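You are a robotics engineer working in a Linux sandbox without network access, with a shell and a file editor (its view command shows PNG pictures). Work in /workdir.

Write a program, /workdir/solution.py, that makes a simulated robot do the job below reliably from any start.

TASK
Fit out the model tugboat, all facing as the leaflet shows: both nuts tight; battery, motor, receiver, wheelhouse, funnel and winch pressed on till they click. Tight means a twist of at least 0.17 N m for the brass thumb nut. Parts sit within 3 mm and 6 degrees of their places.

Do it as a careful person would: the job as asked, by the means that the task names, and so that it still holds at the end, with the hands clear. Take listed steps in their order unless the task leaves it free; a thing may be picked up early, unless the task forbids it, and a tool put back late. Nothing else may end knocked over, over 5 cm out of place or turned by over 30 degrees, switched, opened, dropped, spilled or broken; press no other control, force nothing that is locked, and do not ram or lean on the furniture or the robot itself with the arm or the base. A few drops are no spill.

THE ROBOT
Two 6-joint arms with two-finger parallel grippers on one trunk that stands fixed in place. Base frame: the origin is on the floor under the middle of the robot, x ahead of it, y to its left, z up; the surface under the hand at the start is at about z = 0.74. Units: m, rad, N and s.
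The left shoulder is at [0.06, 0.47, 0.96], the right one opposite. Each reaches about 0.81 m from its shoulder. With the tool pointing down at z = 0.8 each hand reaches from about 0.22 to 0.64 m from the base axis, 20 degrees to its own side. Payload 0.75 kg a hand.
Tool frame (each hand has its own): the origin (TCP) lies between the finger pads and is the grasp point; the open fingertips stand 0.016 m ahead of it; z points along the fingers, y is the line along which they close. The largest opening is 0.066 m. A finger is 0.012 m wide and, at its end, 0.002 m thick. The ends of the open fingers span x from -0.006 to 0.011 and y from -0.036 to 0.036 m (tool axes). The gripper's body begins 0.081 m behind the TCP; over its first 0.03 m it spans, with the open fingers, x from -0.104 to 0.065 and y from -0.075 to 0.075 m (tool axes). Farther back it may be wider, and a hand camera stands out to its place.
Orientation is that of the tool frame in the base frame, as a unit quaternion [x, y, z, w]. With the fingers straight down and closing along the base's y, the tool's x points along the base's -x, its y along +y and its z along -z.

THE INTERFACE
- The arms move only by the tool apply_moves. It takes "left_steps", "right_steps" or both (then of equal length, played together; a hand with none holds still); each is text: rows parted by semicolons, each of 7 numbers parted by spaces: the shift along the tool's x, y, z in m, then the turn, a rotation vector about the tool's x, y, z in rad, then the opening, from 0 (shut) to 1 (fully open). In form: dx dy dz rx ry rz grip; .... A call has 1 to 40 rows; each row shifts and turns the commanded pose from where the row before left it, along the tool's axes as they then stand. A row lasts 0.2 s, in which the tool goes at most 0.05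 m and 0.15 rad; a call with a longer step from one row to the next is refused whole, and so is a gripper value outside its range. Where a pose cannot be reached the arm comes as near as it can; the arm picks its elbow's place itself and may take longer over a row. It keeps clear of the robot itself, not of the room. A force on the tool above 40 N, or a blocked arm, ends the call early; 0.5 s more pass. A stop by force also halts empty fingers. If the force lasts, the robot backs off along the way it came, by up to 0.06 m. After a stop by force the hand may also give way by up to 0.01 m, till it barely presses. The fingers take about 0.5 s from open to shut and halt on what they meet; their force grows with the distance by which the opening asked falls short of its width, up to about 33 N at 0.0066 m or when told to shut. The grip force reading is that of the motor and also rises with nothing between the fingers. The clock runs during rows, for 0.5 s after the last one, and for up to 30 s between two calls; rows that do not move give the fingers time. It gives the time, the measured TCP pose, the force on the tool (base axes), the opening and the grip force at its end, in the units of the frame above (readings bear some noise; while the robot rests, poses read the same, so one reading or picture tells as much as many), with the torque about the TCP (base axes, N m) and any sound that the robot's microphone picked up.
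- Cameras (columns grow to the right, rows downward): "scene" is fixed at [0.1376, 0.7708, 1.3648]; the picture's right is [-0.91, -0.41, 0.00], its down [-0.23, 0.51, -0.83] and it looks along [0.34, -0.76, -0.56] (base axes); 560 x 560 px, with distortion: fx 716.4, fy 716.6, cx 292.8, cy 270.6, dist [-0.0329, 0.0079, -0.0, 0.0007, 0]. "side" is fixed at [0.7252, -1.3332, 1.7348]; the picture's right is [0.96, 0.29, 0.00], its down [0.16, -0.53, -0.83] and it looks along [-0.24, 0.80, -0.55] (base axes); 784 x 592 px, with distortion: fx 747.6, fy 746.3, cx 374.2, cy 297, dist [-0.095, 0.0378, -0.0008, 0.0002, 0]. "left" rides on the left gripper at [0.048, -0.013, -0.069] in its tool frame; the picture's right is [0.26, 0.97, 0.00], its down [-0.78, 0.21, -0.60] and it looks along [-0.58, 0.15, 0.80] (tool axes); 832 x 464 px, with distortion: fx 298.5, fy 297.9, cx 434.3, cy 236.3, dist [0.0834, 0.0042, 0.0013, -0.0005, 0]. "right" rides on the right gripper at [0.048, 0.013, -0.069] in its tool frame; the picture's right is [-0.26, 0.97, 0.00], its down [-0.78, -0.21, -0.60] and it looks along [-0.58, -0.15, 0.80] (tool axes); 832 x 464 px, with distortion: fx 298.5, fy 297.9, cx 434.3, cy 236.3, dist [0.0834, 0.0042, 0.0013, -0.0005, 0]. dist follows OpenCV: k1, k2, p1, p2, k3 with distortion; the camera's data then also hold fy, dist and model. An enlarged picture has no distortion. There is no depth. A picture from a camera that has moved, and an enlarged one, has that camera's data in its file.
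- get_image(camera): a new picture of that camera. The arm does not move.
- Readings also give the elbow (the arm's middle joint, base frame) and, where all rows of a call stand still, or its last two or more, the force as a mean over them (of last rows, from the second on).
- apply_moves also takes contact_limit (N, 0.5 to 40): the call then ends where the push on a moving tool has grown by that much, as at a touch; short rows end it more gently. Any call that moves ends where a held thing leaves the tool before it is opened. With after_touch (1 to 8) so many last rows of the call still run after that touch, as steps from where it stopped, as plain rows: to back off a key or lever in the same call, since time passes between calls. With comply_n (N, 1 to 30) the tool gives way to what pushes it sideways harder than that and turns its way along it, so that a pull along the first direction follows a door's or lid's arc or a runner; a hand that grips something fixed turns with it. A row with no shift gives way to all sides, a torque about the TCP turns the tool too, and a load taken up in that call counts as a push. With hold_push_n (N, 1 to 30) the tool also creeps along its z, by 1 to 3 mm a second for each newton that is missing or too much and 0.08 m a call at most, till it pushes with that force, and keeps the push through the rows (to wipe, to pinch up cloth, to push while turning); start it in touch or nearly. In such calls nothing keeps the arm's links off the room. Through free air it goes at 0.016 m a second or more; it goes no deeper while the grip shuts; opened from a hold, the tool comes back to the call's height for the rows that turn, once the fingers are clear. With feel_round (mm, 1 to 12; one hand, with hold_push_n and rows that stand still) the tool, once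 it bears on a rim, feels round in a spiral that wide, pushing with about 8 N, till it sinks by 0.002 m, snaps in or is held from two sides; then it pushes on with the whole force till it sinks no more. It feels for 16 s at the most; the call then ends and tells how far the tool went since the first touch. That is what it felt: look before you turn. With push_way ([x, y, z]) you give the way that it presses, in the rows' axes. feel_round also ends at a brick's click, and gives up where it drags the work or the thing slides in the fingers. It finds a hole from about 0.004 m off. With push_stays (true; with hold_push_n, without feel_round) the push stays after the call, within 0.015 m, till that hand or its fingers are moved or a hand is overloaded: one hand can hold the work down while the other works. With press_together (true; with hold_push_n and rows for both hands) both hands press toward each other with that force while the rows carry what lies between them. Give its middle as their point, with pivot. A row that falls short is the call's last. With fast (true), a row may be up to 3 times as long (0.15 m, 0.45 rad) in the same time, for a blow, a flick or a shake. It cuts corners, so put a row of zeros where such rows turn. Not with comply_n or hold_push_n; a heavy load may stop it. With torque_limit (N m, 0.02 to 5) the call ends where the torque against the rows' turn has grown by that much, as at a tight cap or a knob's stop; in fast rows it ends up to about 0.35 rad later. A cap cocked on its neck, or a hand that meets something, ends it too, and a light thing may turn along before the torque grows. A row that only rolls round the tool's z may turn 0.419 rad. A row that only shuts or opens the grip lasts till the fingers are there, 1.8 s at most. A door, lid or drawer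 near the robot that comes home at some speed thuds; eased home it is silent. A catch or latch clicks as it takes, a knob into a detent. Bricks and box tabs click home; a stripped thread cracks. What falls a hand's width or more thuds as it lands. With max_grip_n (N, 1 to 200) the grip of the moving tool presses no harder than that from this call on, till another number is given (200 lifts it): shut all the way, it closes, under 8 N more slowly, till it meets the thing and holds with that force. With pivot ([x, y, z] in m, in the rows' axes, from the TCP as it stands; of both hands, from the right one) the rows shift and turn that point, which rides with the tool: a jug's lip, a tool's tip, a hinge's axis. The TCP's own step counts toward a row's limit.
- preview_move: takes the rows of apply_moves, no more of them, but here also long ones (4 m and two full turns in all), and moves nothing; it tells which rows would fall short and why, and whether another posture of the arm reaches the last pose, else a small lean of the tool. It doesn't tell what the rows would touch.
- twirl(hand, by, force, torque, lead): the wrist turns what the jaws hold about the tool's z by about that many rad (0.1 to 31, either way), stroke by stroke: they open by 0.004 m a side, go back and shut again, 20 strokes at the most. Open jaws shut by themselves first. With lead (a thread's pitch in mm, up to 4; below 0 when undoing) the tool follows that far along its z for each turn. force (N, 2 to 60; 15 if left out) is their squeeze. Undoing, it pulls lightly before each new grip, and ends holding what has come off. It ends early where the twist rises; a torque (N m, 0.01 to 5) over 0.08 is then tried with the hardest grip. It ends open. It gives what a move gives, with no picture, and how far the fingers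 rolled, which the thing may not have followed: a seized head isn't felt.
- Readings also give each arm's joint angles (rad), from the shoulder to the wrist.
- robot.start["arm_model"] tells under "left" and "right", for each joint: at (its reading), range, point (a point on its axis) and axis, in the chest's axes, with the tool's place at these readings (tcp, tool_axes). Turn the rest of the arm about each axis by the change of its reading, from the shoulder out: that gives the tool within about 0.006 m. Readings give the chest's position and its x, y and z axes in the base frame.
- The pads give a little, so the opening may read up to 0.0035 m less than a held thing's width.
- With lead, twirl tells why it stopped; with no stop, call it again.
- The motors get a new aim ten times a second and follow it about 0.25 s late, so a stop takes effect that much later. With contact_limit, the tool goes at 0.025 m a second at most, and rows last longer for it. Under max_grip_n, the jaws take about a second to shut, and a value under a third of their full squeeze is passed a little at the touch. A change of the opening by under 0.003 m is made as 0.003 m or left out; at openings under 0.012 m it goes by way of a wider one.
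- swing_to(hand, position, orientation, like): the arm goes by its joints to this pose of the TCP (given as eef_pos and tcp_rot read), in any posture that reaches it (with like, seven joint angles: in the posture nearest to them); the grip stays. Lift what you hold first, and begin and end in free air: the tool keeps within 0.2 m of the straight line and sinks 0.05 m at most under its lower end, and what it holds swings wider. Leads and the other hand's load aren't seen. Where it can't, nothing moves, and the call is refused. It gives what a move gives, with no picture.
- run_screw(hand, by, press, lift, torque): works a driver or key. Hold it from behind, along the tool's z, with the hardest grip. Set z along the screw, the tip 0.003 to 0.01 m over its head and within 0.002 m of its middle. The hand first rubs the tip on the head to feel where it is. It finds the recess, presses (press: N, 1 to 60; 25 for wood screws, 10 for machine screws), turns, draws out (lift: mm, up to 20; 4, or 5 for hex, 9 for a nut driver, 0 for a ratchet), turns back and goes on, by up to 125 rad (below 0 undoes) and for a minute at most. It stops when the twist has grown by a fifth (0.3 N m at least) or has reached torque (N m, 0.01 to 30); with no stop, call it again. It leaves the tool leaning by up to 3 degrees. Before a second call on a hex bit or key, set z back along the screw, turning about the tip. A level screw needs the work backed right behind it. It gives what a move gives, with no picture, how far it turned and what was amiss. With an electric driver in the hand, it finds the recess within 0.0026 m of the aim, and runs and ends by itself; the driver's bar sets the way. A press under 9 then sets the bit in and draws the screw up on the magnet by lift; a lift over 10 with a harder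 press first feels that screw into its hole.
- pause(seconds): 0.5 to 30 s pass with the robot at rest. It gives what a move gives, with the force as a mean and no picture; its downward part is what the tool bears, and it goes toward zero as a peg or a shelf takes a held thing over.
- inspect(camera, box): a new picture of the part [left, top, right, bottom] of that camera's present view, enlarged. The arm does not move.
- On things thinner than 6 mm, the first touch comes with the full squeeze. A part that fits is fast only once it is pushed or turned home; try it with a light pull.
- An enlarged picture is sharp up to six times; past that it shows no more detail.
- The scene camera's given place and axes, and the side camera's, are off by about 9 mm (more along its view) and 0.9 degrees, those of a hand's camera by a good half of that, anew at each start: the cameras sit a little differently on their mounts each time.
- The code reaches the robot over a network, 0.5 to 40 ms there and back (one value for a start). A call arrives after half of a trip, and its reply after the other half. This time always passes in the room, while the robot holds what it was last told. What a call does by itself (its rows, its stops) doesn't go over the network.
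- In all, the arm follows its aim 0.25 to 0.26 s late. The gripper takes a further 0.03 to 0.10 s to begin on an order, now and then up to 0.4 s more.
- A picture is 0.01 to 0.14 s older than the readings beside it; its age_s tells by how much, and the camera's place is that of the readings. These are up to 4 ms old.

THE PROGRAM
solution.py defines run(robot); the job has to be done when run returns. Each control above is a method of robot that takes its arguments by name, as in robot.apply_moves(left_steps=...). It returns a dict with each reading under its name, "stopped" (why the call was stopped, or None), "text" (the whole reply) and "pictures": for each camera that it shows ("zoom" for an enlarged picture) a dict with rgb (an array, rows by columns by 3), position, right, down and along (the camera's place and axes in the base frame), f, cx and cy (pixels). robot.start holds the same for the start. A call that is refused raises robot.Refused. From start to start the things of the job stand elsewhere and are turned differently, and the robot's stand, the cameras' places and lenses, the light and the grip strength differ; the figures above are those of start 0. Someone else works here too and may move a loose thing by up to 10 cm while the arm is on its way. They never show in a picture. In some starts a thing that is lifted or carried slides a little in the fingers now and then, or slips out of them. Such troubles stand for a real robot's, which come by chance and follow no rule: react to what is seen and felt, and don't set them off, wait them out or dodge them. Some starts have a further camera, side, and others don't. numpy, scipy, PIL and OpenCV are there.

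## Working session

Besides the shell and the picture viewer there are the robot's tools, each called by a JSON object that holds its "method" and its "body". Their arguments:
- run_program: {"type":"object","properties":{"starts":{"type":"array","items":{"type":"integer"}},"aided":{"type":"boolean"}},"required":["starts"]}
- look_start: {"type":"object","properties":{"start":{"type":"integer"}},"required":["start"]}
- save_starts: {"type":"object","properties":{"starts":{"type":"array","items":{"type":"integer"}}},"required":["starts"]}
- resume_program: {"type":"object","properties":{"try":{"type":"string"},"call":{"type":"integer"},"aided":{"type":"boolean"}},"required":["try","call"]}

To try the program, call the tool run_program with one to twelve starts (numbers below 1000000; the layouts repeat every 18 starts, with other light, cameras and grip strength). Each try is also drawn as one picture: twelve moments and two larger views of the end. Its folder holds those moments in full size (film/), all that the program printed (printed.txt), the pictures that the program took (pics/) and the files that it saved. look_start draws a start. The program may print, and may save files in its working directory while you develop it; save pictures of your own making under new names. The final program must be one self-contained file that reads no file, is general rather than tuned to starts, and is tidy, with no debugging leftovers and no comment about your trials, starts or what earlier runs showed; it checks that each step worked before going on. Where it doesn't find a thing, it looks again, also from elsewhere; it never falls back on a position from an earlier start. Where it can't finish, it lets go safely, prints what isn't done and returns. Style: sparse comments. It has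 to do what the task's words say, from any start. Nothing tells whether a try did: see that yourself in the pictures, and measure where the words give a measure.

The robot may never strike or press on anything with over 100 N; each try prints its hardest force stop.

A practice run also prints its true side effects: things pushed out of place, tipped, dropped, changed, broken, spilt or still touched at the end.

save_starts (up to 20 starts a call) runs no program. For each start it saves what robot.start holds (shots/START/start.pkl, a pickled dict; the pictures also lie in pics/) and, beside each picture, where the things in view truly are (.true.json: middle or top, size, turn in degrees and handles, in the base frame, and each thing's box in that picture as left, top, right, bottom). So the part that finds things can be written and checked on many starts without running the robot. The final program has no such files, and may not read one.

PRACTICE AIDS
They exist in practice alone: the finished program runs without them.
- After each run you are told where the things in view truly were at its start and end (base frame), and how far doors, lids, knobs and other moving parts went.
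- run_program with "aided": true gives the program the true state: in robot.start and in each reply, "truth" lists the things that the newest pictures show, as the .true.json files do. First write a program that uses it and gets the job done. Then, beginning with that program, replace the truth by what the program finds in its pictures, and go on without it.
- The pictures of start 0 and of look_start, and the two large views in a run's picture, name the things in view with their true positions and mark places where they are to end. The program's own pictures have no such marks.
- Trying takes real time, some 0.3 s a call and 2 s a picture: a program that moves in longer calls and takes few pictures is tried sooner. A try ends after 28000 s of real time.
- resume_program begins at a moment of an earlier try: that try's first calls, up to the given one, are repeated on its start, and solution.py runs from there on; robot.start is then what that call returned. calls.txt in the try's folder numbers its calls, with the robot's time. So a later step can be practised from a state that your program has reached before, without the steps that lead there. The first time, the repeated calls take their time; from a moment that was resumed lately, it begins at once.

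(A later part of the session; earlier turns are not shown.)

{"method": "run_program", "body": {"starts": [3,4,5,6,7,8], "aided": true}}

```text
start 3: the program ran to its end; ended at 354 s after 124 calls; force stops 0; side effects: none; picture: runs/041_start3/film.png
truly, at the start (base frame, m): open tugboat hull middle [0.468, 0.161, 0.788], turned -90.0 degrees; green tugboat deck middle [0.299, 0.108, 0.754], turned 85.0 degrees; blue rudder servo middle [0.638, 0.065, 0.754], turned -110.0 degrees; ballast bar middle [0.412, -0.048, 0.748], turned -86.0 degrees; ballast bar middle [0.632, -0.06, 0.748], turned 33.0 degrees; yellow battery pack middle [0.531, 0.362, 0.754], turned 7.0 degrees; drive motor middle [0.569, 0.27, 0.755], turned -96.0 degrees; red radio receiver middle [0.593, 0.02, 0.748], turned -72.0 degrees; brass thumb nut middle [0.527, -0.199, 0.748], turned -48.0 degrees; brass thumb nut middle [0.322, -0.16, 0.748], turned 84.0 degrees; white wheelhouse middle [0.319, 0.332, 0.762], turned -64.0 degrees; orange funnel middle [0.501, -0.112, 0.761], turned 6.0 degrees; towing winch middle [0.459, -0.038, 0.753], turned 62.0 degrees; capstan drum middle [0.443, -0.29, 0.778], turned -90.0 degrees; planked capstan base middle [0.453, -0.45, 0.798], turned -90.0 degrees; brass crown nut middle [0.313, -0.48, 0.748], turned 90.0 degrees
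truly, at the end (base frame, m): open tugboat hull middle [0.468, 0.161, 0.788], turned -90.0 degrees; green tugboat deck middle [0.299, 0.108, 0.754], turned 85.0 degrees; blue rudder servo middle [0.638, 0.065, 0.754], turned -110.0 degrees; ballast bar middle [0.412, -0.048, 0.748], turned -86.0 degrees; ballast bar middle [0.632, -0.06, 0.748], turned 33.0 degrees; yellow battery pack middle [0.531, 0.362, 0.754], turned 7.0 degrees; drive motor middle [0.569, 0.27, 0.755], turned -96.0 degrees; red radio receiver middle [0.593, 0.02, 0.748], turned -72.0 degrees; brass thumb nut middle [0.527, -0.199, 0.748], turned -48.0 degrees; brass thumb nut middle [0.299, -0.172, 0.748], turned 47.0 degrees; white wheelhouse middle [0.319, 0.332, 0.762], turned -64.0 degrees; orange funnel middle [0.501, -0.112, 0.761], turned 6.0 degrees; towing winch middle [0.407, -0.096, 0.753], turned 93.0 degrees; brass crown nut middle [0.313, -0.48, 0.748], turned 90.0 degrees; planked capstan base middle [0.453, -0.45, 0.798], turned -90.0 degrees; capstan bar middle [0.348, -0.675, 0.757], turned -88.0 degrees

start 4: the program ran to its end; ended at 506 s after 194 calls; force stops 0; side effects: none; picture: runs/041_start4/film.png
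truly, at the start (base frame, m): open tugboat hull middle [0.483, 0.145, 0.788], turned -89.0 degrees; green tugboat deck middle [0.314, 0.12, 0.754], turned -96.0 degrees; blue rudder servo middle [0.577, -0.004, 0.754], turned -99.0 degrees; ballast bar middle [0.495, -0.081, 0.748], turned -131.0 degrees; ballast bar middle [0.59, 0.069, 0.748], turned -133.0 degrees; yellow battery pack middle [0.486, 0.38, 0.754], turned -109.0 degrees; drive motor middle [0.591, 0.203, 0.755], turned 117.0 degrees; red radio receiver middle [0.422, 0.349, 0.748], turned 94.0 degrees; brass thumb nut middle [0.306, -0.163, 0.748], turned -49.0 degrees; brass thumb nut middle [0.592, -0.123, 0.748], turned 141.0 degrees; white wheelhouse middle [0.299, 0.364, 0.762], turned -95.0 degrees; orange funnel middle [0.591, -0.066, 0.761], turned -119.0 degrees; towing winch middle [0.567, -0.245, 0.753], turned -166.0 degrees; capstan drum middle [0.443, -0.29, 0.778], turned -90.0 degrees; planked capstan base middle [0.453, -0.45, 0.798], turned -90.0 degrees
truly, at the end (base frame, m): open tugboat hull middle [0.483, 0.145, 0.788], turned -89.0 degrees; green tugboat deck middle [0.314, 0.12, 0.754], turned -96.0 degrees; blue rudder servo middle [0.577, -0.004, 0.754], turned -99.0 degrees; ballast bar middle [0.268, -0.107, 0.748], turned 1.0 degrees; ballast bar middle [0.59, 0.069, 0.748], turned -133.0 degrees; yellow battery pack middle [0.486, 0.38, 0.754], turned -109.0 degrees; drive motor middle [0.591, 0.203, 0.755], turned 117.0 degrees; red radio receiver middle [0.422, 0.349, 0.748], turned 94.0 degrees; brass thumb nut middle [0.306, -0.163, 0.748], turned -49.0 degrees; brass thumb nut middle [0.592, -0.123, 0.748], turned 141.0 degrees; white wheelhouse middle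 [0.299, 0.364, 0.762], turned -95.0 degrees; orange funnel middle [0.363, -0.212, 0.761], turned -131.0 degrees; towing winch middle [0.567, -0.245, 0.753], turned -166.0 degrees; brass crown nut middle [0.313, -0.48, 0.748], turned 90.0 degrees; planked capstan base middle [0.453, -0.45, 0.798], turned -90.0 degrees; capstan bar middle [0.348, -0.675, 0.757], turned -88.0 degrees

start 5: the program ran to its end; ended at 431 s after 161 calls; force stops 0; side effects: none; picture: runs/041_start5/film.png
truly, at the start (base frame, m): open tugboat hull middle [0.474, 0.096, 0.788], turned -94.0 degrees; green tugboat deck middle [0.299, 0.121, 0.754], turned -90.0 degrees; blue rudder servo middle [0.365, -0.274, 0.754], turned -8.0 degrees; ballast bar middle [0.617, -0.105, 0.748], turned 56.0 degrees; ballast bar middle [0.584, -0.02, 0.748], turned -73.0 degrees; yellow battery pack middle [0.607, 0.152, 0.754], turned -121.0 degrees; drive motor middle [0.524, 0.364, 0.755], turned -67.0 degrees; red radio receiver middle [0.615, 0.331, 0.748], turned -11.0 degrees; brass thumb nut middle [0.563, -0.231, 0.748], turned -55.0 degrees; brass thumb nut middle [0.335, -0.135, 0.748], turned -30.0 degrees; white wheelhouse middle [0.391, 0.352, 0.762], turned -69.0 degrees; orange funnel middle [0.269, -0.159, 0.761], turned 133.0 degrees; towing winch middle [0.518, -0.132, 0.753], turned 74.0 degrees; capstan drum middle [0.443, -0.34, 0.778], turned -90.0 degrees
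truly, at the end (base frame, m): open tugboat hull middle [0.474, 0.096, 0.788], turned -94.0 degrees; green tugboat deck middle [0.299, 0.121, 0.754], turned -90.0 degrees; blue rudder servo middle [0.365, -0.274, 0.754], turned -8.0 degrees; ballast bar middle [0.617, -0.105, 0.748], turned 56.0 degrees; ballast bar middle [0.584, -0.02, 0.748], turned -73.0 degrees; yellow battery pack middle [0.607, 0.152, 0.754], turned -121.0 degrees; drive motor middle [0.524, 0.364, 0.755], turned -67.0 degrees; red radio receiver middle [0.3, -0.347, 0.748], turned 30.0 degrees; brass thumb nut middle [0.563, -0.231, 0.748], turned -55.0 degrees; brass thumb nut middle [0.335, -0.135, 0.748], turned -30.0 degrees; white wheelhouse middle [0.413, 0.326, 0.762], turned -60.0 degrees; orange funnel middle [0.269, -0.159, 0.761], turned 133.0 degrees; towing winch middle [0.518, -0.132, 0.753], turned 74.0 degrees; brass crown nut middle [0.313, -0.53, 0.748], turned 90.0 degrees; planked capstan base middle [0.453, -0.5, 0.798], turned -90.0 degrees; capstan drum middle [0.443, -0.34, 0.778], turned -90.0 degrees

start 6: the program ran to its end; ended at 498 s after 170 calls; force stops 0; side effects: none; picture: runs/041_start6/film.png
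truly, at the start (base frame, m): open tugboat hull middle [0.451, 0.183, 0.788], turned 89.0 degrees; green tugboat deck middle [0.301, 0.186, 0.754], turned -92.0 degrees; blue rudder servo middle [0.563, -0.081, 0.754], turned 61.0 degrees; ballast bar middle [0.462, -0.142, 0.748], turned 9.0 degrees; ballast bar middle [0.541, -0.025, 0.748], turned 56.0 degrees; yellow battery pack middle [0.618, 0.174, 0.754], turned 78.0 degrees; drive motor middle [0.569, 0.258, 0.755], turned 30.0 degrees; red radio receiver middle [0.648, 0.427, 0.748], turned -126.0 degrees; brass thumb nut middle [0.502, -0.239, 0.748], turned 6.0 degrees; brass thumb nut middle [0.583, 0.115, 0.748], turned 172.0 degrees; white wheelhouse middle [0.273, 0.436, 0.762], turned -95.0 degrees; orange funnel middle [0.604, -0.011, 0.761], turned 98.0 degrees; towing winch middle [0.365, -0.076, 0.753], turned 96.0 degrees; capstan drum middle [0.443, -0.29, 0.778], turned -90.0 degrees; tugboat leaflet middle [0.753, 0.119, 0.873], turned -90.0 degrees
truly, at the end (base frame, m): open tugboat hull middle [0.451, 0.183, 0.788], turned 89.0 degrees; green tugboat deck middle [0.301, 0.186, 0.754], turned -92.0 degrees; blue rudder servo middle [0.487, -0.151, 0.754], turned -149.0 degrees; ballast bar middle [0.462, -0.142, 0.748], turned 9.0 degrees; ballast bar middle [0.541, -0.025, 0.748], turned 56.0 degrees; yellow battery pack middle [0.618, 0.174, 0.754], turned 78.0 degrees; drive motor middle [0.569, 0.258, 0.755], turned 30.0 degrees; red radio receiver middle [0.648, 0.427, 0.748], turned -126.0 degrees; brass thumb nut middle [0.277, -0.124, 0.748], turned 106.0 degrees; brass thumb nut middle [0.583, 0.115, 0.748], turned 172.0 degrees; white wheelhouse middle [0.273, 0.436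, 0.762], turned -95.0 degrees; orange funnel middle [0.604, -0.011, 0.761], turned 98.0 degrees; towing winch middle [0.362, -0.14, 0.753], turned 30.0 degrees; brass crown nut middle [0.313, -0.48, 0.748], turned 90.0 degrees; capstan bar middle [0.348, -0.675, 0.757], turned -88.0 degrees; planked capstan base middle [0.453, -0.45, 0.798], turned -90.0 degrees

start 7: the program ran to its end; ended at 724 s after 263 calls; force stops 0; side effects: none; picture: runs/041_start7/film.png
truly, at the start (base frame, m): open tugboat hull middle [0.534, 0.239, 0.788], turned 84.0 degrees; green tugboat deck middle [0.311, 0.162, 0.754], turned -90.0 degrees; blue rudder servo middle [0.509, -0.255, 0.754], turned -79.0 degrees; ballast bar middle [0.502, -0.117, 0.748], turned 2.0 degrees; ballast bar middle [0.416, 0.189, 0.748], turned 117.0 degrees; yellow battery pack middle [0.415, 0.339, 0.754], turned -120.0 degrees; drive motor middle [0.507, 0.452, 0.755], turned 59.0 degrees; red radio receiver middle [0.244, 0.375, 0.748], turned 143.0 degrees; brass thumb nut middle [0.451, -0.014, 0.748], turned 142.0 degrees; brass thumb nut middle [0.576, 0.029, 0.748], turned 145.0 degrees; white wheelhouse middle [0.352, 0.421, 0.762], turned -110.0 degrees; orange funnel middle [0.409, 0.041, 0.761], turned 59.0 degrees; towing winch middle [0.302, -0.097, 0.753], turned -101.0 degrees; capstan drum middle [0.443, -0.29, 0.778], turned -90.0 degrees; planked capstan base middle [0.453, -0.45, 0.798], turned -90.0 degrees; brass crown nut middle [0.313, -0.48, 0.748], turned 90.0 degrees
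truly, at the end (base frame, m): open tugboat hull middle [0.534, 0.239, 0.788], turned 84.0 degrees; green tugboat deck middle [0.311, 0.162, 0.754], turned -90.0 degrees; blue rudder servo middle [0.509, -0.255, 0.754], turned -79.0 degrees; ballast bar middle [0.502, -0.117, 0.748], turned 2.0 degrees; ballast bar middle [0.329, -0.212, 0.748], turned -29.0 degrees; yellow battery pack middle [0.415, 0.339, 0.754], turned -120.0 degrees; drive motor middle [0.527, -0.036, 0.755], turned 150.0 degrees; red radio receiver middle [0.244, 0.375, 0.748], turned 143.0 degrees; brass thumb nut middle [0.451, -0.014, 0.748], turned 142.0 degrees; brass thumb nut middle [0.576, 0.029, 0.748], turned 145.0 degrees; white wheelhouse middle [0.352, 0.421, 0.762], turned -110.0 degrees; orange funnel middle [0.388, -0.056, 0.761], turned 36.0 degrees; towing winch middle [0.302, -0.097, 0.753], turned -101.0 degrees; brass crown nut middle [0.313, -0.48, 0.748], turned 90.0 degrees; planked capstan base middle [0.453, -0.45, 0.798], turned -90.0 degrees; capstan bar middle [0.348, -0.675, 0.757], turned -88.0 degrees

start 8: the program ran to its end; ended at 563 s after 205 calls; force stops 0; side effects: none; picture: runs/041_start8/film.png
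truly, at the start (base frame, m): open tugboat hull middle [0.476, 0.198, 0.788], turned -97.0 degrees; green tugboat deck middle [0.314, 0.127, 0.754], turned -88.0 degrees; blue rudder servo middle [0.34, -0.093, 0.754], turned 9.0 degrees; ballast bar middle [0.455, 0.001, 0.748], turned 14.0 degrees; ballast bar middle [0.35, -0.176, 0.748], turned 59.0 degrees; yellow battery pack middle [0.55, 0.413, 0.754], turned -42.0 degrees; drive motor middle [0.611, 0.062, 0.755], turned 175.0 degrees; red radio receiver middle [0.362, 0.418, 0.748], turned 43.0 degrees; brass thumb nut middle [0.435, -0.104, 0.748], turned -127.0 degrees; brass thumb nut middle [0.59, -0.18, 0.748], turned -145.0 degrees; white wheelhouse middle [0.294, 0.348, 0.762], turned 66.0 degrees; orange funnel middle [0.62, -0.02, 0.761], turned -111.0 degrees; towing winch middle [0.445, -0.049, 0.753], turned -57.0 degrees; capstan drum middle [0.443, -0.29, 0.778], turned -90.0 degrees; planked capstan base middle [0.453, -0.45, 0.798], turned -90.0 degrees; brass crown nut middle [0.313, -0.48, 0.748], turned 90.0 degrees
truly, at the end (base frame, m): open tugboat hull middle [0.476, 0.198, 0.788], turned -97.0 degrees; green tugboat deck middle [0.314, 0.127, 0.754], turned -88.0 degrees; blue rudder servo middle [0.34, -0.093, 0.754], turned 9.0 degrees; ballast bar middle [0.455, 0.001, 0.748], turned 14.0 degrees; ballast bar middle [0.35, -0.176, 0.748], turned 59.0 degrees; yellow battery pack middle [0.304, 0.367, 0.754], turned -120.0 degrees; drive motor middle [0.611, 0.062, 0.755], turned 175.0 degrees; red radio receiver middle [0.377, 0.416, 0.748], turned 35.0 degrees; brass thumb nut middle [0.435, -0.104, 0.748], turned -127.0 degrees; brass thumb nut middle [0.59, -0.18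, 0.748], turned -145.0 degrees; white wheelhouse middle [0.237, 0.437, 0.762], turned -1.0 degrees; orange funnel middle [0.62, -0.02, 0.761], turned -111.0 degrees; towing winch middle [0.445, -0.049, 0.753], turned -57.0 degrees; brass crown nut middle [0.313, -0.48, 0.748], turned 90.0 degrees; capstan bar middle [0.348, -0.675, 0.757], turned -88.0 degrees; planked capstan base middle [0.453, -0.45, 0.798], turned -90.0 degrees
```

```bash
cd /workdir && cat L.sh && for k in 3 4 5; do echo "#### $k"; grep -E "=====|TRUTH|GAVE|FAILED|Trouble|Traceback" runs/041_start$k/printed.txt | cut -c1-200; done
```

```text
#!/bin/bash
# compact log: L.sh run [width] 
grep -hE "^(=====|plan|room|LOST|STUCK|GAVE|  REFUSED|TROUBLE|again|doubt|END)|#[0-9]+ " runs/$1/log.txt | grep -v "^ *\[" | sed -E -e 's/apply_moves //; s/the commanded pose.*//; s/ballast //; s/stopped in row/stop/; s/tool went since the first touch//; s/it sank and bears again, or is held from two sides/sank/' -e "s/\{'hold_push_n': ([0-9]*)\}/p\1/; s/\{'hold_push_n': 5, 'feel_round': 4\}/feel/; s/\{'torque_limit': ([0-9.]*)\}.*torque grew.*/tq\1/" -e 's/^plan [a-z ]* (left|right) w ([0-9]*) tilt (-?[0-9]*) skew (-?[0-9]*) cost ([0-9.]*) .*/\1 \2 t\3 s\4 c\5/; s/ s0 / /; s/left/L/; s/right/R/; s/: the force on the tool passed its limit at/ /; s/ \(the readings.*//; s/\| heard: //; s/ is not where it was//; s/\((L|R) hand\)//; s/call //; s/the fingers missed.*/missed/; s/=====//' | cut -c1-${2:-90} | awk '/^ [a-z ]* [0-9]+ t [0-9]+/{printf "\n"} {printf "%s | ", $0}' | tr -s ' '; echo
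#### 3
#### 4
#### 5
```

```bash
cd /workdir && for k in 6 7 8; do echo "#### $k"; grep -E "=====|TRUTH|GAVE|FAILED|Trouble|Traceback" runs/041_start$k/printed.txt | cut -c1-200; done; ls runs/041_start3
```

```text
#### 6
#### 7
#### 8
calls.txt
drop_108.pkl
drop_62.pkl
film
film.png
found.pkl
log.txt
o050_lying.jpg
o057_held.jpg
o072_close.jpg
o074_lying.jpg
o081_held.jpg
o094_lying.jpg
o096_lying.jpg
o104_held.jpg
o119_close.jpg
o122_lying.jpg
pics
printed.txt
solution.py
```

```bash
cd /workdir && for k in 3 4 5 6 7 8; do echo "#### $k"; grep -E "=====|TRUTH|GAVE|FAILED|Trouble|Traceback" runs/041_start$k/log.txt | cut -c1-170; done
```

```text
#### 3
===== drop thumb nut call 47 t 225
TRUTH before brass thumb nut [0.29, -0.157, 0.751] tilt 48 yaw -7.0 mine [ 0.29  -0.16   0.751] 45
TRUTH before brass thumb nut [0.29, -0.157, 0.777] tilt 48 yaw -9.0 mine [ 0.3   -0.176  0.748] 0
TRUTH END brass thumb nut [0.299, -0.172, 0.748] tilt 0 yaw 47.0 mine [ 0.299 -0.177  0.748] 0
===== drop servo call 94 t 330
DROP FAILED no grasp on the servo leads on
===== drop winch call 94 t 331
TRUTH before towing winch [0.407, -0.096, 0.753] tilt 0 yaw 93.0 mine [ 0.408 -0.1    0.75 ] 0
TRUTH END towing winch [0.407, -0.096, 0.753] tilt 0 yaw 93.0 mine [ 0.408 -0.101  0.75 ] 0
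#### 4
===== drop ballast bar call 47 t 261
TRUTH before ballast bar [0.455, -0.121, 0.747] tilt 90 yaw -155.0 mine [ 0.45  -0.124  0.748] 0
TRUTH before ballast bar [0.455, -0.121, 0.747] tilt 90 yaw -155.0 mine [ 0.449 -0.122  0.747] 90
TRUTH before ballast bar [0.456, -0.119, 0.774] tilt 90 yaw -154.0 mine [ 0.262 -0.105  0.748] 0
TRUTH before ballast bar [0.267, -0.107, 0.748] tilt 0 yaw 0.0 mine [ 0.262 -0.108  0.748] 0
TRUTH END ballast bar [0.268, -0.107, 0.748] tilt 0 yaw 1.0 mine [ 0.261 -0.11   0.748] 0
===== drop motor call 113 t 421
DROP FAILED no grasp on the motor leads on
===== drop funnel call 113 t 422
TRUTH before orange funnel [0.484, -0.128, 0.753] tilt 90 yaw -94.0 mine [ 0.478 -0.13   0.753] 90
TRUTH before orange funnel [0.482, -0.128, 0.778] tilt 91 yaw -94.0 mine [ 0.297 -0.284  0.753] 90
TRUTH before orange funnel [0.302, -0.28, 0.78] tilt 89 yaw -2.0 mine [ 0.361 -0.212  0.761] 0
TRUTH END orange funnel [0.363, -0.212, 0.761] tilt 0 yaw -131.0 mine [ 0.358 -0.213  0.761] 0
#### 5
===== drop receiver call 44 t 227
TRUTH before red radio receiver [0.492, -0.168, 0.748] tilt 180 yaw 48.0 mine [ 0.493 -0.165  0.748] 180
TRUTH before red radio receiver [0.495, -0.168, 0.776] tilt 180 yaw 48.0 mine [ 0.429 -0.188  0.756] 90
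TRUTH before red radio receiver [0.428, -0.19, 0.78] tilt 90 yaw 90.0 mine [ 0.299 -0.341  0.748] 0
TRUTH END red radio receiver [0.3, -0.347, 0.748] tilt 0 yaw 30.0 mine [ 0.302 -0.345  0.748] 0
===== drop wheelhouse call 110 t 394
TRUTH before white wheelhouse [0.455, 0.321, 0.761] tilt 86 yaw 30.0 mine [0.449 0.322 0.761] 86
TRUTH before white wheelhouse [0.457, 0.319, 0.787] tilt 86 yaw 25.0 mine [0.407 0.328 0.758] 0
TRUTH END white wheelhouse [0.413, 0.326, 0.762] tilt 0 yaw -60.0 mine [0.409 0.329 0.759] 0
===== drop battery call 158 t 516
DROP FAILED no grasp on the battery leads on
#### 6
===== drop thumb nut call 47 t 244
TRUTH before brass thumb nut [0.55, -0.174, 0.753] tilt 90 yaw -138.0 mine [ 0.55  -0.171  0.752] 90
TRUTH before brass thumb nut [0.553, -0.171, 0.78] tilt 90 yaw -138.0 mine [ 0.275 -0.127  0.748] 0
TRUTH END brass thumb nut [0.277, -0.124, 0.748] tilt 0 yaw 106.0 mine [ 0.276 -0.126  0.748] 0
===== drop servo call 93 t 356
TRUTH before blue rudder servo [0.487, -0.151, 0.754] tilt 0 yaw -149.0 mine [ 0.486 -0.15   0.752] 0
TRUTH END blue rudder servo [0.487, -0.151, 0.754] tilt 0 yaw -149.0 mine [ 0.485 -0.15   0.752] 0
===== drop winch call 121 t 429
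TRUTH before towing winch [0.398, -0.053, 0.75] tilt 97 yaw 17.0 mine [ 0.4   -0.052  0.75 ] 98
TRUTH before towing winch [0.4, -0.051, 0.778] tilt 95 yaw 12.0 mine [ 0.359 -0.142  0.75 ] 0
TRUTH END towing winch [0.362, -0.14, 0.753] tilt 0 yaw 30.0 mine [ 0.36  -0.142  0.749] 0
#### 7
===== drop ballast bar call 52 t 270
TRUTH before ballast bar [0.413, -0.105, 0.747] tilt 90 yaw 102.0 mine [ 0.407 -0.108  0.748] 0
TRUTH before ballast bar [0.413, -0.105, 0.747] tilt 90 yaw 102.0 mine [ 0.406 -0.108  0.747] 90
TRUTH before ballast bar [0.41, -0.106, 0.772] tilt 89 yaw 105.0 mine [ 0.324 -0.213  0.747] 90
TRUTH before ballast bar [0.331, -0.211, 0.747] tilt 90 yaw -120.0 mine [ 0.323 -0.212  0.748] 0
TRUTH before ballast bar [0.331, -0.211, 0.747] tilt 90 yaw -120.0 mine [ 0.324 -0.212  0.747] 90
TRUTH before ballast bar [0.323, -0.216, 0.747] tilt 90 yaw -2.0 mine [ 0.315 -0.219  0.748] 0
TRUTH before ballast bar [0.279, -0.244, 0.747] tilt 90 yaw -2.0 mine [ 0.271 -0.246  0.748] 0
TRUTH before ballast bar [0.279, -0.244, 0.747] tilt 90 yaw -2.0 mine [ 0.272 -0.247  0.747] 90
TRUTH before ballast bar [0.28, -0.242, 0.773] tilt 90 yaw -2.0 mine [ 0.323 -0.213  0.748] 0
TRUTH before ballast bar [0.33, -0.211, 0.748] tilt 0 yaw -29.0 mine [ 0.323 -0.214  0.748] 0
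TRUTH END ballast bar [0.329, -0.212, 0.748] tilt 0 yaw -29.0 mine [ 0.322 -0.213  0.748] 0
===== drop motor call 190 t 605
TRUTH before drive motor [0.527, -0.036, 0.755] tilt 0 yaw 150.0 mine [ 0.527 -0.042  0.756] 0
TRUTH END drive motor [0.527, -0.036, 0.755] tilt 0 yaw 150.0 mine [ 0.527 -0.042  0.756] 0
===== drop funnel call 222 t 689
TRUTH before orange funnel [0.388, -0.056, 0.761] tilt 0 yaw 36.0 mine [ 0.382 -0.058  0.762] 0
TRUTH END orange funnel [0.388, -0.056, 0.761] tilt 0 yaw 36.0 mine [ 0.381 -0.058  0.76 ] 0
#### 8
===== drop receiver call 47 t 258
TRUTH before red radio receiver [0.377, 0.416, 0.748] tilt 0 yaw 35.0 mine [0.373 0.417 0.748] 0
TRUTH END red radio receiver [0.377, 0.416, 0.748] tilt 0 yaw 35.0 mine [0.372 0.416 0.748] 0
===== drop wheelhouse call 74 t 339
TRUTH before white wheelhouse [0.345, 0.409, 0.761] tilt 86 yaw 117.0 mine [0.337 0.408 0.761] 86
TRUTH before white wheelhouse [0.349, 0.409, 0.788] tilt 86 yaw 117.0 mine [0.285 0.377 0.758] 0
TRUTH before white wheelhouse [0.237, 0.437, 0.762] tilt 0 yaw -1.0 mine [0.232 0.437 0.758] 0
TRUTH END white wheelhouse [0.237, 0.437, 0.762] tilt 0 yaw -1.0 mine [0.232 0.436 0.758] 0
===== drop battery call 134 t 512
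TRUTH before yellow battery pack [0.636, 0.378, 0.754] tilt 180 yaw 113.0 mine [0.631 0.383 0.754] 180
TRUTH before yellow battery pack [0.639, 0.377, 0.781] tilt 180 yaw 113.0 mine [0.298 0.367 0.77 ] 90
TRUTH before yellow battery pack [0.308, 0.368, 0.797] tilt 90 yaw -164.0 mine [0.299 0.363 0.755] 0
TRUTH END yellow battery pack [0.304, 0.367, 0.754] tilt 0 yaw -120.0 mine [0.299 0.365 0.755] 0
```

```bash
cd /workdir && cat src/m_job.py src/z_run.py && cat dev/harness.py
```

```text
# ---------------------------------------------------------------- the job

NEAR = 0.372
ALL_SEATS = np.array([raised(seat, kind.height / 2) for kind in KINDS for seat in kind.seats])


class Job(Hands):
    def ease(self, T):
        """By how much the hardest seat of a hull at T is within reach from straight above."""
        tools = np.array([upright(p) for p in (T @ ALL_SEATS)[:, :3, 3]])
        return np.max([arm.chain.slack(raised(tools, 0.05)) for arm in self.arms], 0).min()

    def free_way(self, *ignored):
        """How the hull can be drawn toward the robot."""
        planner = self.planner(self.hull)
        planner.others = [other for other in planner.others if other not in ignored]
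        steps = np.arange(0, max(self.hull.T[0, 3] - NEAR, 0) + MM, 4 * MM)
        spare = planner.spare(planner.footprints(np.array([shift(-d, 0, 0) @ laid(self.hull.T) for d in steps])))
        free = np.logical_and.accumulate(spare >= np.clip(spare[0] - MM, MM, 9 * MM))
        return np.array([-steps[free].max(initial=0), 0, 0])

    def clear_deck(self):
        """Lays the loose deck along the table's edge."""
        planner, T = self.planner(self.deck), laid(self.deck.T)
        square = yaw_of(T) + wrap(2 * (yaw_of(self.hull.T) - yaw_of(T))) / 2
        poses = np.array([flat((x, T[1, 3] + y, TABLE), yaw) for x in np.arange(0.243, T[0, 3], 0.005)
                          for y in np.arange(-0.06, 0.061, 0.02) for yaw in (yaw_of(T), square)]).reshape(-1, 4, 4)
        poses = poses[planner.spare(planner.footprints(poses)) > 5 * MM] if len(poses) else poses
        front = np.array([apply(S, DECK.model.points)[:, 0].max() for S in (T, *poses)])
        if front.min() < front[0] - 0.01:
            arm, grasp, place = planner.to_table(poses, 150 * front[1:] + 10 * np.abs(poses[:, 1, 3] - T[1, 3]))
            if self.approach(arm, self.deck, grasp):
                self.take(arm, self.deck, grasp, planner)
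                self.lift(arm)
                self.set_down(arm, place)
                self.see_lying(arm.picture(), self.deck)

    def make_room(self, thing):
        """Draws the hull into easy reach, as far as the other things let it."""
        if self.ease(self.hull.T) > 0.012 and (self.hull.done or self.deck.done) and not thing.give:
            return
        way = self.free_way()
        if self.deck.seat is None and self.ease(shift(*way) @ self.hull.T) < 0.012 and self.free_way(self.deck)[0] < way[0] - 0.012:
            self.clear_deck()
            way = self.free_way()
        if norm(way) > (0.03 if self.ease(self.hull.T) > 0.012 else 0.01):
            log('room', np.round(way, 3), round(self.ease(self.hull.T), 3), round(self.ease(shift(*way) @ self.hull.T), 3))
            handle = self.hull if self.deck.seat is None else self.deck
            planner = self.planner(handle)
            arm, grasp, _ = planner.to_table((shift(*way) @ handle.T)[None], np.zeros(1))
            if self.approach(arm, handle, grasp):
                self.take(arm, handle, grasp, planner)
                self.drag(arm, way)
                self.let_go(arm)
                self.hull.done = True
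                self.see_boat(arm.picture(), NUDGED * 4)

    def choose(self, kind, seat):
        """Of the loose parts of a kind, the one that lies most toward this seat's end or side."""
        loose = [thing for thing in self.things if thing.kind is kind and thing.seat is None]
        toward = self.hull.T[:3, :3] @ (seat - np.mean(kind.seats, 0))[:3, 3]
        return max(loose, key=lambda thing: thing.T[:3, 3] @ toward)

    def advance(self, thing, seat):
        """Takes a part one move nearer to its seat."""
        planner = self.planner(thing)
        arm, grasp = planner.toward(laid(self.hull.T) @ seat)
        if thing.kind is DECK and thing.T[2, 3] < TABLE + 0.01:
            self.use(arm)
            arm.opening = FULL_OPEN
            arm.travel(raised(self.hull.T @ seat @ grasp.T, 0.04))
            self.see_boat(arm.picture())
        if not self.approach(arm, thing, grasp):
            return
        self.take(arm, thing, grasp, planner)
        if thing.ungauged and grasp.width < 0.02 and not grasp.skew:
            return self.gauge(arm)
        self.lift(arm)
        turn, place = planner.next_place(arm, self.hull.T @ seat)
        if turn is None:
            return self.set_down(arm, place)
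        seat = seat @ turn
        for _ in range(3):
            self.hover(arm, seat)
            checkpoint(self, 'over', thing, seat, arm)
            if self.insert(arm, seat):
                self.press(arm, (14, 22, 27) if thing.kind.clicks else (4,))
                thing.seat, thing.arm, thing.tool = seat, arm, inv(self.hull.T) @ arm.T
                thing.done = arm.snapped and thing.kind.clicks
                self.let_go(arm)
                return
            arm.rise(0.04)
        thing.fallen = True
        raise Trouble('it does not go in')

    def fasten(self, thing):
        """Checks a part that was set in, and presses or screws it home. One that sits badly counts as loose again."""
        arm, kind = thing.arm, thing.kind
        self.use(arm)
        arm.opening = max(arm.opening, 0.034)
        over = raised(self.hull.T @ thing.tool, 0.045)
        if norm(gap(over, arm.T)[:3]) > 0.02:
            arm.travel(over)
        thing.tries += 1
        placed = thing.started or self.inspect_seat(arm.picture(), thing)
        if kind.clicks:
            self.press_from_above(thing)
            thing.done = arm.snapped
        elif kind is not NUT:
            thing.done = placed or self.inspect_seat(self.look_at(thing.middle), thing) or thing.tries > 2
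        elif placed or thing.tries > 2:
            thing.started = True
            return self.tighten(thing)
        if not thing.done:
            thing.seat, thing.fallen = None, True

    def free_hands(self):
        for arm in self.arms:
            if arm.held and arm.held.seat is None:
                self.set_down(arm, arm.held.home)
            elif arm.held:
                self.let_go(arm)

    def fit(self, kind, seat):
        thing, why = self.choose(kind, seat), 'it does not go in'
        for _ in range(30):
            try:
                self.attempt = None
                self.free_hands()
                if any(arm.jolted for arm in self.arms):
                    self.arms[0].jolted = self.arms[1].jolted = False
                    self.see_after_knock()
                for other in self.things:
                    if other.lost and (other is thing or other.kind not in SMALL):
                        self.find_again(other)
                if thing.seat is None:
                    self.make_room(thing)
                    self.advance(thing, seat)
                else:
                    self.fasten(thing)
                if thing.done:
                    return self.move_boat(self.hull.T)
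            except Trouble as trouble:
                log(type(trouble).__name__.upper(), trouble)
                why = str(trouble)
                if isinstance(trouble, Lost):
                    trouble.thing.lost = True
                    trouble.thing.fallen |= trouble.thing.kind in SMALL
                elif isinstance(trouble, Stuck):
                    thing.give += 1.5
                elif self.attempt:
                    self.attempt[0].shunned += self.attempt[1:]
                if thing.give > 3:
                    break
        raise Trouble(f'the {kind.name} could not be fitted: {why}')

    def prepare(self):
        views = self.survey()
        self.calibrate(views)
        self.find_parts(views)

    def withdraw(self):
        """Lets go of what is held and takes both hands clear."""
        for _ in range(3):
            with contextlib.suppress(Trouble, self.robot.Refused):
                self.free_hands()
                for arm in self.arms:
                    self.park(arm)
                return

    def undone(self):
        return [kind.name for kind in KINDS if sum(t.kind is kind and t.done for t in self.things) < len(kind.seats)]



def run(robot):
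    job = Job(robot)
    try:
        job.prepare()
        for kind in KINDS:
            for seat in kind.seats:
                job.fit(kind, seat)
    except (Trouble, robot.Refused) as trouble:
        print('Stopped:', trouble)
    job.withdraw()
    print('Not fitted: ' + ', '.join(job.undone()) if job.undone() else 'The tugboat is fitted out.')

from lib import *
import lib,os,json,io
NAMES=dict(bar=BAR,pack=BATTERY,motor=MOTOR,servo=SERVO,receiver=RECEIVER,deck=DECK,nut=NUT,wheelhouse=WHEELHOUSE,funnel=FUNNEL,winch=WINCH,hull=HULL)
SHIFT={'hull':.0044,'deck':.0044,'motor':-.006}
def truth_things(k):
    out={}
    for f in glob.glob(f'/workdir/shots/{k%18}/pics/*.true.json'):
        for t in json.load(open(f))['things']: out[(t['name'],*t['centre'])]=t
    L=[]
    for t in out.values():
        n=t['name'].split()[-1]; T=flat((*t['centre'][:2],.74),t['yaw']*DEG)
        if 'crown' in t['name'] or n not in NAMES:
            s=np.array(t['size'])*500; L.append(Thing(Kind('other',Model(paint(WOOD,box(-s[0],s[0],-s[1],s[1],0,2*s[2]))),[],0,[]),T)); continue
        L.append(Thing(NAMES[n],T@shift(SHIFT.get(n,0),0,0)))
    return L
def start_no(): return int(os.path.basename(os.getcwd()).split('start')[1].split('_')[0])
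class Proxy:
    def __init__(s,robot,n=0): s.robot,s.n,s.start,s.Refused,s.rec=robot,n,robot.start,robot.Refused,[]
    def __getattr__(s,name):
        f=getattr(s.robot,name)
        def call(**k):
            try: s.n+=1; r=f(**k)
            except s.Refused as e: log('  REFUSED',name,e); raise
            extra=[l for l in r.get('text','').split('\n') if 'out of reach' in l or not l.startswith(('left','right','chest','clock','truth','stops so'))] if name not in('get_image','inspect') else []
            if r.get('stopped') or extra: log(f'  #{s.n}',name,{a:b for a,b in k.items() if 'steps' not in a and a not in('position','orientation','push_way')},'|',' '.join(extra)[:400])
            if name=='get_image' and 'truth' in r: s.truth=r['truth']
            return r
        return call
SHARED={f'{k.name}':k for k in NAMES.values()}; SHARED.update({f'm{k.name}':k.model for k in NAMES.values()})
def save(job,name):
    ids={id(v):k for k,v in SHARED.items()}; ids[id(job.robot)]='robot'
    class P(pickle.Pickler):
        def persistent_id(s,o): return ids.get(id(o))
    for a in job.arms: a.reply={k:v for k,v in a.reply.items() if k!='pictures'}
    job.views=None
    with open(f'{name}.pkl','wb') as f: P(f).dump((job.robot.n,job))
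    log('== checkpoint',name,'call',job.robot.n)
def load(path,robot=None):
    px=Proxy(robot) if robot else None
    class U(pickle.Unpickler):
        def persistent_load(s,k): return px if k=='robot' else SHARED[k]
    n,job=U(open(path,'rb')).load()
    if px: px.n=n
    for t in getattr(job,'things',None) or job[0].things:
        if not hasattr(t,'home'): t.home=t.T
    for a in getattr(job,'arms',None) or job[0].arms:
        if not hasattr(a.chain,'zero'): a.chain.limits[4,0]=.2; a.chain.moving=np.arange(7)!=2; a.chain.sense=np.ones(6) if a.side=='right' else np.array([-1,1,1,-1,1,-1.]); a.chain.zero=np.array([0,1.373,.197,0,0,0])
    return job
def openlog(): lib.LOGF[0]=open('log.txt','w')
def aid(job,k):
    L=truth_things(k); H=[t for t in L if t.kind is HULL][0]; off=shift(*(job.hull.T[:3,3]-H.T[:3,3]))
    for t in L:
        if t.kind not in(HULL,DECK): t.T=off@t.T; job.things.append(t)
def _vget(s): return {k:v for k,v in s.__dict__.items() if k not in('blurs','fields','tone','relative','clutter')}
View.__getstate__=_vget
def _cp(job,name,thing,seat,arm):
    job.now=(thing,seat,arm); save(job,f'{name}_{job.robot.n}')
lib.CHECK[0]=_cp
def true_rel(job,kind):
    L=getattr(job.robot,'truth',[]); L=L['things'] if isinstance(L,dict) else L
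    H=[t for t in L if t['name'].endswith('hull')]
    if not H: return
    H=flat((*H[0]['centre'][:2],.74),H[0]['yaw']*DEG)@shift(.0044,0,0)
    for t in L:
        n=t['name'].split()[-1]
        if NAMES.get(n) is kind and 'crown' not in t['name']:
            T=inv(H)@flat((*t['centre'][:2],t['foot_top_z'][0]),t['yaw']*DEG)@shift(SHIFT.get(n,0),0,0); s=min(kind.seats,key=lambda s:norm((s-T)[:3,3]))
            if norm((s-T)[:3,3])<.05: log('TRUE',kind.name,fm(gap(s,T))[[0,1,2,5]],'tilt',t['tilt'])
def steps(job,kinds):
    for kind in kinds:
        for seat in kind.seats:
            if any(t.kind is kind and t.seat is not None and norm((t.seat-seat)[:3,3])<.01 for t in job.things): continue
            log('=====',kind.name,'call',job.robot.n,'t',round(time.time()-T0)); job.fit(kind,seat); true_rel(job,kind); save(job,f'done_{job.robot.n}')
T0=time.time()
def truth_now(job):
    L=getattr(job.robot,'truth',[]); return L['things'] if isinstance(L,dict) else L
def dump(name,obj,job):
    ids={id(v):k for k,v in SHARED.items()}; ids[id(job.robot)]='robot'
    class P(pickle.Pickler):
        def persistent_id(s,o): return ids.get(id(o))
    for a in job.arms: a.reply={k:v for k,v in a.reply.items() if k!='pictures'}
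    with open(f'{name}.pkl','wb') as f: P(f).dump((job.robot.n,obj))
def drop(job,thing,p,h,rng):
    """practice only: let a part fall from h over p"""
    pl=job.planner(thing); pass
    poses=shift(*p)@raised(YAWS,h+.03)
    arm,grasp,T=pl.to_table(poses,rng.random(12))
    if not job.approach(arm,thing,grasp): log('off')
    job.take(arm,thing,grasp,pl); job.lift(arm)
    tool=raised(T,-.03)@inv(arm.grip)
    for _ in range(30):
        S=pose(rot(np.r_[(lambda v:v/norm(v))(rng.normal(size=2))*rng.uniform(.65,.95),0])@tool[:3,:3],tool[:3,3])
        if arm.chain.allows(S) and pl.room(S[None],.05,apply(arm.grip,thing.kind.shell))[0]>.003: tool=S; break
    job.carry(arm,tool@arm.grip); thing.T=arm.T@arm.grip; arm.held=None; thing.fallen=True; arm.open(.066); job.robot.pause(seconds=2); arm.rise(.04)
```

```bash
cd /workdir && awk '/drop ballast/,/drop motor/' runs/041_start7/log.txt | cut -c1-210 | head -90
```

```text
===== drop ballast bar call 52 t 270
plan ballast bar left w 14 tilt -30 skew 0 cost 0.8 1.7
seek ballast bar 0.83/0 0.79/0 0.31/0 0.00/0
   lower [-3.1  1.7 39.6] [3.5 0.5 5.5] 0.0 1.28
   lower [ 0.2  0.4 17.9] [0.7 0.1 1. ] 0.0 0.79
   lower [-1.  -0.4  8.1] [ 0.8 -0.1 -0.2] 0.0 1.27
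   lower [ 1.2 -0.5  4.7] [-0.3 -0.2  0.4] 0.0 1.0
   lower [-0.6  0.5  0.2] [-0.1  0.1  0.1] 0.0 0.74
shut 0.0129 0.014 [ 0.61 -0.48 -0.36 -0.06  0.12  0.21]
held ballast bar 0.55 95 [ 0.06 -0.52  0.08  0.09 -0.08  0.16] slid 0.57 96 [ 0.55 -0.46  0.46 -0.3  -0.21  0.17]
== checkpoint drop_66 call 66
seek ballast bar 0.83/0 0.38/90 0.37/90 0.35/90 0.33/90
seek ballast bar 0.70/0 0.28/90 0.28/90 0.20/90 0.20/90
TRUTH before ballast bar [0.413, -0.105, 0.747] tilt 90 yaw 102.0 mine [ 0.407 -0.108  0.748] 0
plan ballast bar right w 14 tilt 0 skew 0 cost 0.0 0.0
seek ballast bar 0.58/0 0.52/0 0.31/90 0.30/90 0.29/90
   lower [ 0.3 -1.2 40.6] [ 0.5 -0.2  1.7] 0.0 0.87
   lower [ 1.5  0.6 17.5] [ 0.  -0.2  0.8] 0.0 0.68
   lower [0.5 0.1 7.6] [ 0.  -0.2 -0.2] 0.0 1.11
   lower [0.3 0.2 3. ] [ 0.1 -0.1 -0.2] 0.0 0.72
   lower [0.3 0.1 0.8] [-0.1 -0.2 -0.2] 0.0 0.84
shut 0.0152 0.014 [ 0.08  0.18 -0.67  0.11 -0.13  0.06]
TRUTH before ballast bar [0.413, -0.105, 0.747] tilt 90 yaw 102.0 mine [ 0.406 -0.108  0.747] 90
plan ballast bar right w 44 tilt 0 skew 0 cost 0.0 8.9
seek ballast bar 0.86/90 0.85/90 0.80/90 0.19/90 0.00/90
   lower [ 1.1 -0.1 37.3] [-0.3 -0.5  0.9] 0.0 1.1
   lower [ 0.6 -1.5 14.9] [-0.4 -0.4  0.1] 0.0 1.25
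   lower [ 0.3 -1.3  6.6] [-0.3 -0.5  0.1] 0.0 1.06
   lower [ 0.6 -0.1  3.3] [-0.1 -0.4  0.2] 0.0 1.11
   lower [0.1 1.4 0.8] [ 0.1  0.1 -0.1] 0.0 0.58
shut 0.0429 0.044 [ 0.32 -1.31 -0.7   0.1   0.12 -0.11]
held ballast bar 0.57 158 [-0.11  0.06  0.07 -0.34  0.1   0.02] slid 0.57 161 [-0.08 -0.26  0.19 -0.69 -0.04 -0.3 ]
onward inf 8.9 0.03
   lower [-3.2 -3.1 17.2] [ 1.7  0.5 -0. ] 0.0 -2.74
   lower [ 2.   1.9 15.5] [-0.7 -0.2 -0.2] 9.4 0.22
   lower [0.2 0.2 7.5] [-0.2  0.   0.4] 0.0 0.67
   lower [-1.  -0.8  2.8] [ 0.1  0.1 -0. ] 0.0 0.36
   lower [-0.2 -0.5  0.6] [-0.  -0.1 -0. ] 0.0 0.55
set [-0.37 -0.21 -0.04 -0.11 -0.13 -0.16] [-0.22 -0.54  1.79]
TRUTH before ballast bar [0.41, -0.106, 0.772] tilt 89 yaw 105.0 mine [ 0.324 -0.213  0.747] 90
plan ballast bar right w 44 tilt -40 skew 0 cost 1.5 2.6
seek ballast bar 1.03/0 0.87/90 0.25/90 0.24/90 0.23/90
TRUTH before ballast bar [0.331, -0.211, 0.747] tilt 90 yaw -120.0 mine [ 0.323 -0.212  0.748] 0
plan ballast bar right w 14 tilt 0 skew 0 cost 0.0 0.0
seek ballast bar 0.70/0 0.70/0 0.44/90 0.44/90 0.41/90
   lower [-1.7  0.  39.7] [ 0.2 -0.6 -0.1] 0.0 1.17
   lower [ 0.7 -0.1 16.7] [ 0.  -0.1  0. ] 0.0 1.21
   lower [ 0.4 -0.4  8.2] [ 0.1 -0.3  0. ] 0.0 0.97
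   lower [ 0.2 -0.2  3.6] [ 0.1 -0.3  0. ] 0.0 1.28
   lower [ 0.4 -0.2  0.5] [ 0.1 -0.2  0. ] 0.0 1.19
shut 0.0152 0.014 [ 0.73  0.74 -0.23 -0.22  0.02  0.02]
TRUTH before ballast bar [0.331, -0.211, 0.747] tilt 90 yaw -120.0 mine [ 0.324 -0.212  0.747] 90
plan ballast bar right w 16 tilt 0 skew 0 cost 0.0 8.9
seek ballast bar 0.67/90 0.66/90 0.60/90 0.25/90 0.00/90
   lower [ 0.5  1.4 37.3] [ 0.1 -0.2 -0. ] 0.0 1.05
   lower [-1.1  0.  16.2] [ 0.2 -0.6  0.2] 0.0 1.12
   lower [-0.  -0.   7.3] [ 0.  -0.4  0.3] 0.0 1.19
   lower [0.8 1.6 3.6] [ 0.1  0.3 -0.3] 0.0 1.17
   lower [ 0.   0.8 -0.3] [ 0.1  0.1 -0.1] 0.0 1.03
shut 0.0152 0.016 [ 0.12  0.58  0.59 -0.26 -0.12  0.49]
held ballast bar 0.45 144 [ 0.04  0.34  0.03 -0.21 -0.11  0.64] slid 0.48 142 [-0.15  0.84 -0.08 -0.64 -0.47 -2.87]
onward inf 8.9 0.02
  #127 apply_moves {} | stopped in row 20 (right hand): the held thing left the tool; the commanded pose is now the measured one
LOST the ballast bar is not where it was
seek ballast bar 0.75/0 0.41/0 0.36/90 0.34/0 0.34/90
seek ballast bar 0.72/0 0.28/90 0.28/90 0.28/90 0.27/90
TRUTH before ballast bar [0.323, -0.216, 0.747] tilt 90 yaw -2.0 mine [ 0.315 -0.219  0.748] 0
plan ballast bar right w 14 tilt 0 skew 0 cost 0.0 0.0
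seek ballast bar 0.15/0 0.10/0 0.09/0 0.05/90 0.05/90
LOST the ballast bar is not where it was
seek ballast bar 0.82/0 0.34/90 0.31/0 0.30/0 0.30/90
seek ballast bar 0.75/0 0.29/90 0.28/90 0.20/90 0.20/90
TRUTH before ballast bar [0.279, -0.244, 0.747] tilt 90 yaw -2.0 mine [ 0.271 -0.246  0.748] 0
plan ballast bar right w 14 tilt 0 skew 0 cost 0.0 0.0
seek ballast bar 0.63/0 0.61/0 0.51/90 0.51/90 0.42/90
   lower [-0.7  0.6 39.1] [0.3 0.  0. ] 0.0 1.03
   lower [ 0.5  0.2 17.9] [ 0.2  0.1 -0.1] 0.0 1.39
   lower [-0.1 -1.   8. ] [ 0.1  0.1 -0.1] 0.0 1.1
   lower [ 0.5 -0.1  3.6] [-0.1  0.   0.1] 0.0 1.16
   lower [ 0.4 -0.1  0.9] [-0.1  0.   0.1] 0.0 1.26
shut 0.0152 0.014 [-0.21 -0.47 -0.37  0.02  0.02  0.14]
TRUTH before ballast bar [0.279, -0.244, 0.747] tilt 90 yaw -2.0 mine [ 0.272 -0.247  0.747] 90
plan ballast bar right w 44 tilt -40 skew 0 cost 1.5 2.6
seek ballast bar 1.06/90 1.04/90 0.99/90 0.30/90 0.00/90
   lower [ 1.3  0.1 40. ] [0.4 0.  0.3] 0.0 1.08
   lower [ 0.3 -1.5 16.5] [ 0.1 -0.6 -0. ] 0.0 1.08
   lower [-1.  -1.7  6.5] [ 0.1 -0.5 -0.1] 0.0 1.07
   lower [-0.8 -1.4  3.2] [ 0.2 -0.4 -0.1] 0.0 1.2
   lower [0.  0.9 0.5] [-0.   0.2 -0.2] 0.0 1.25
shut 0.0429 0.044 [ 0.85  0.32 -0.96 -0.14  0.41 -0.11]
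```

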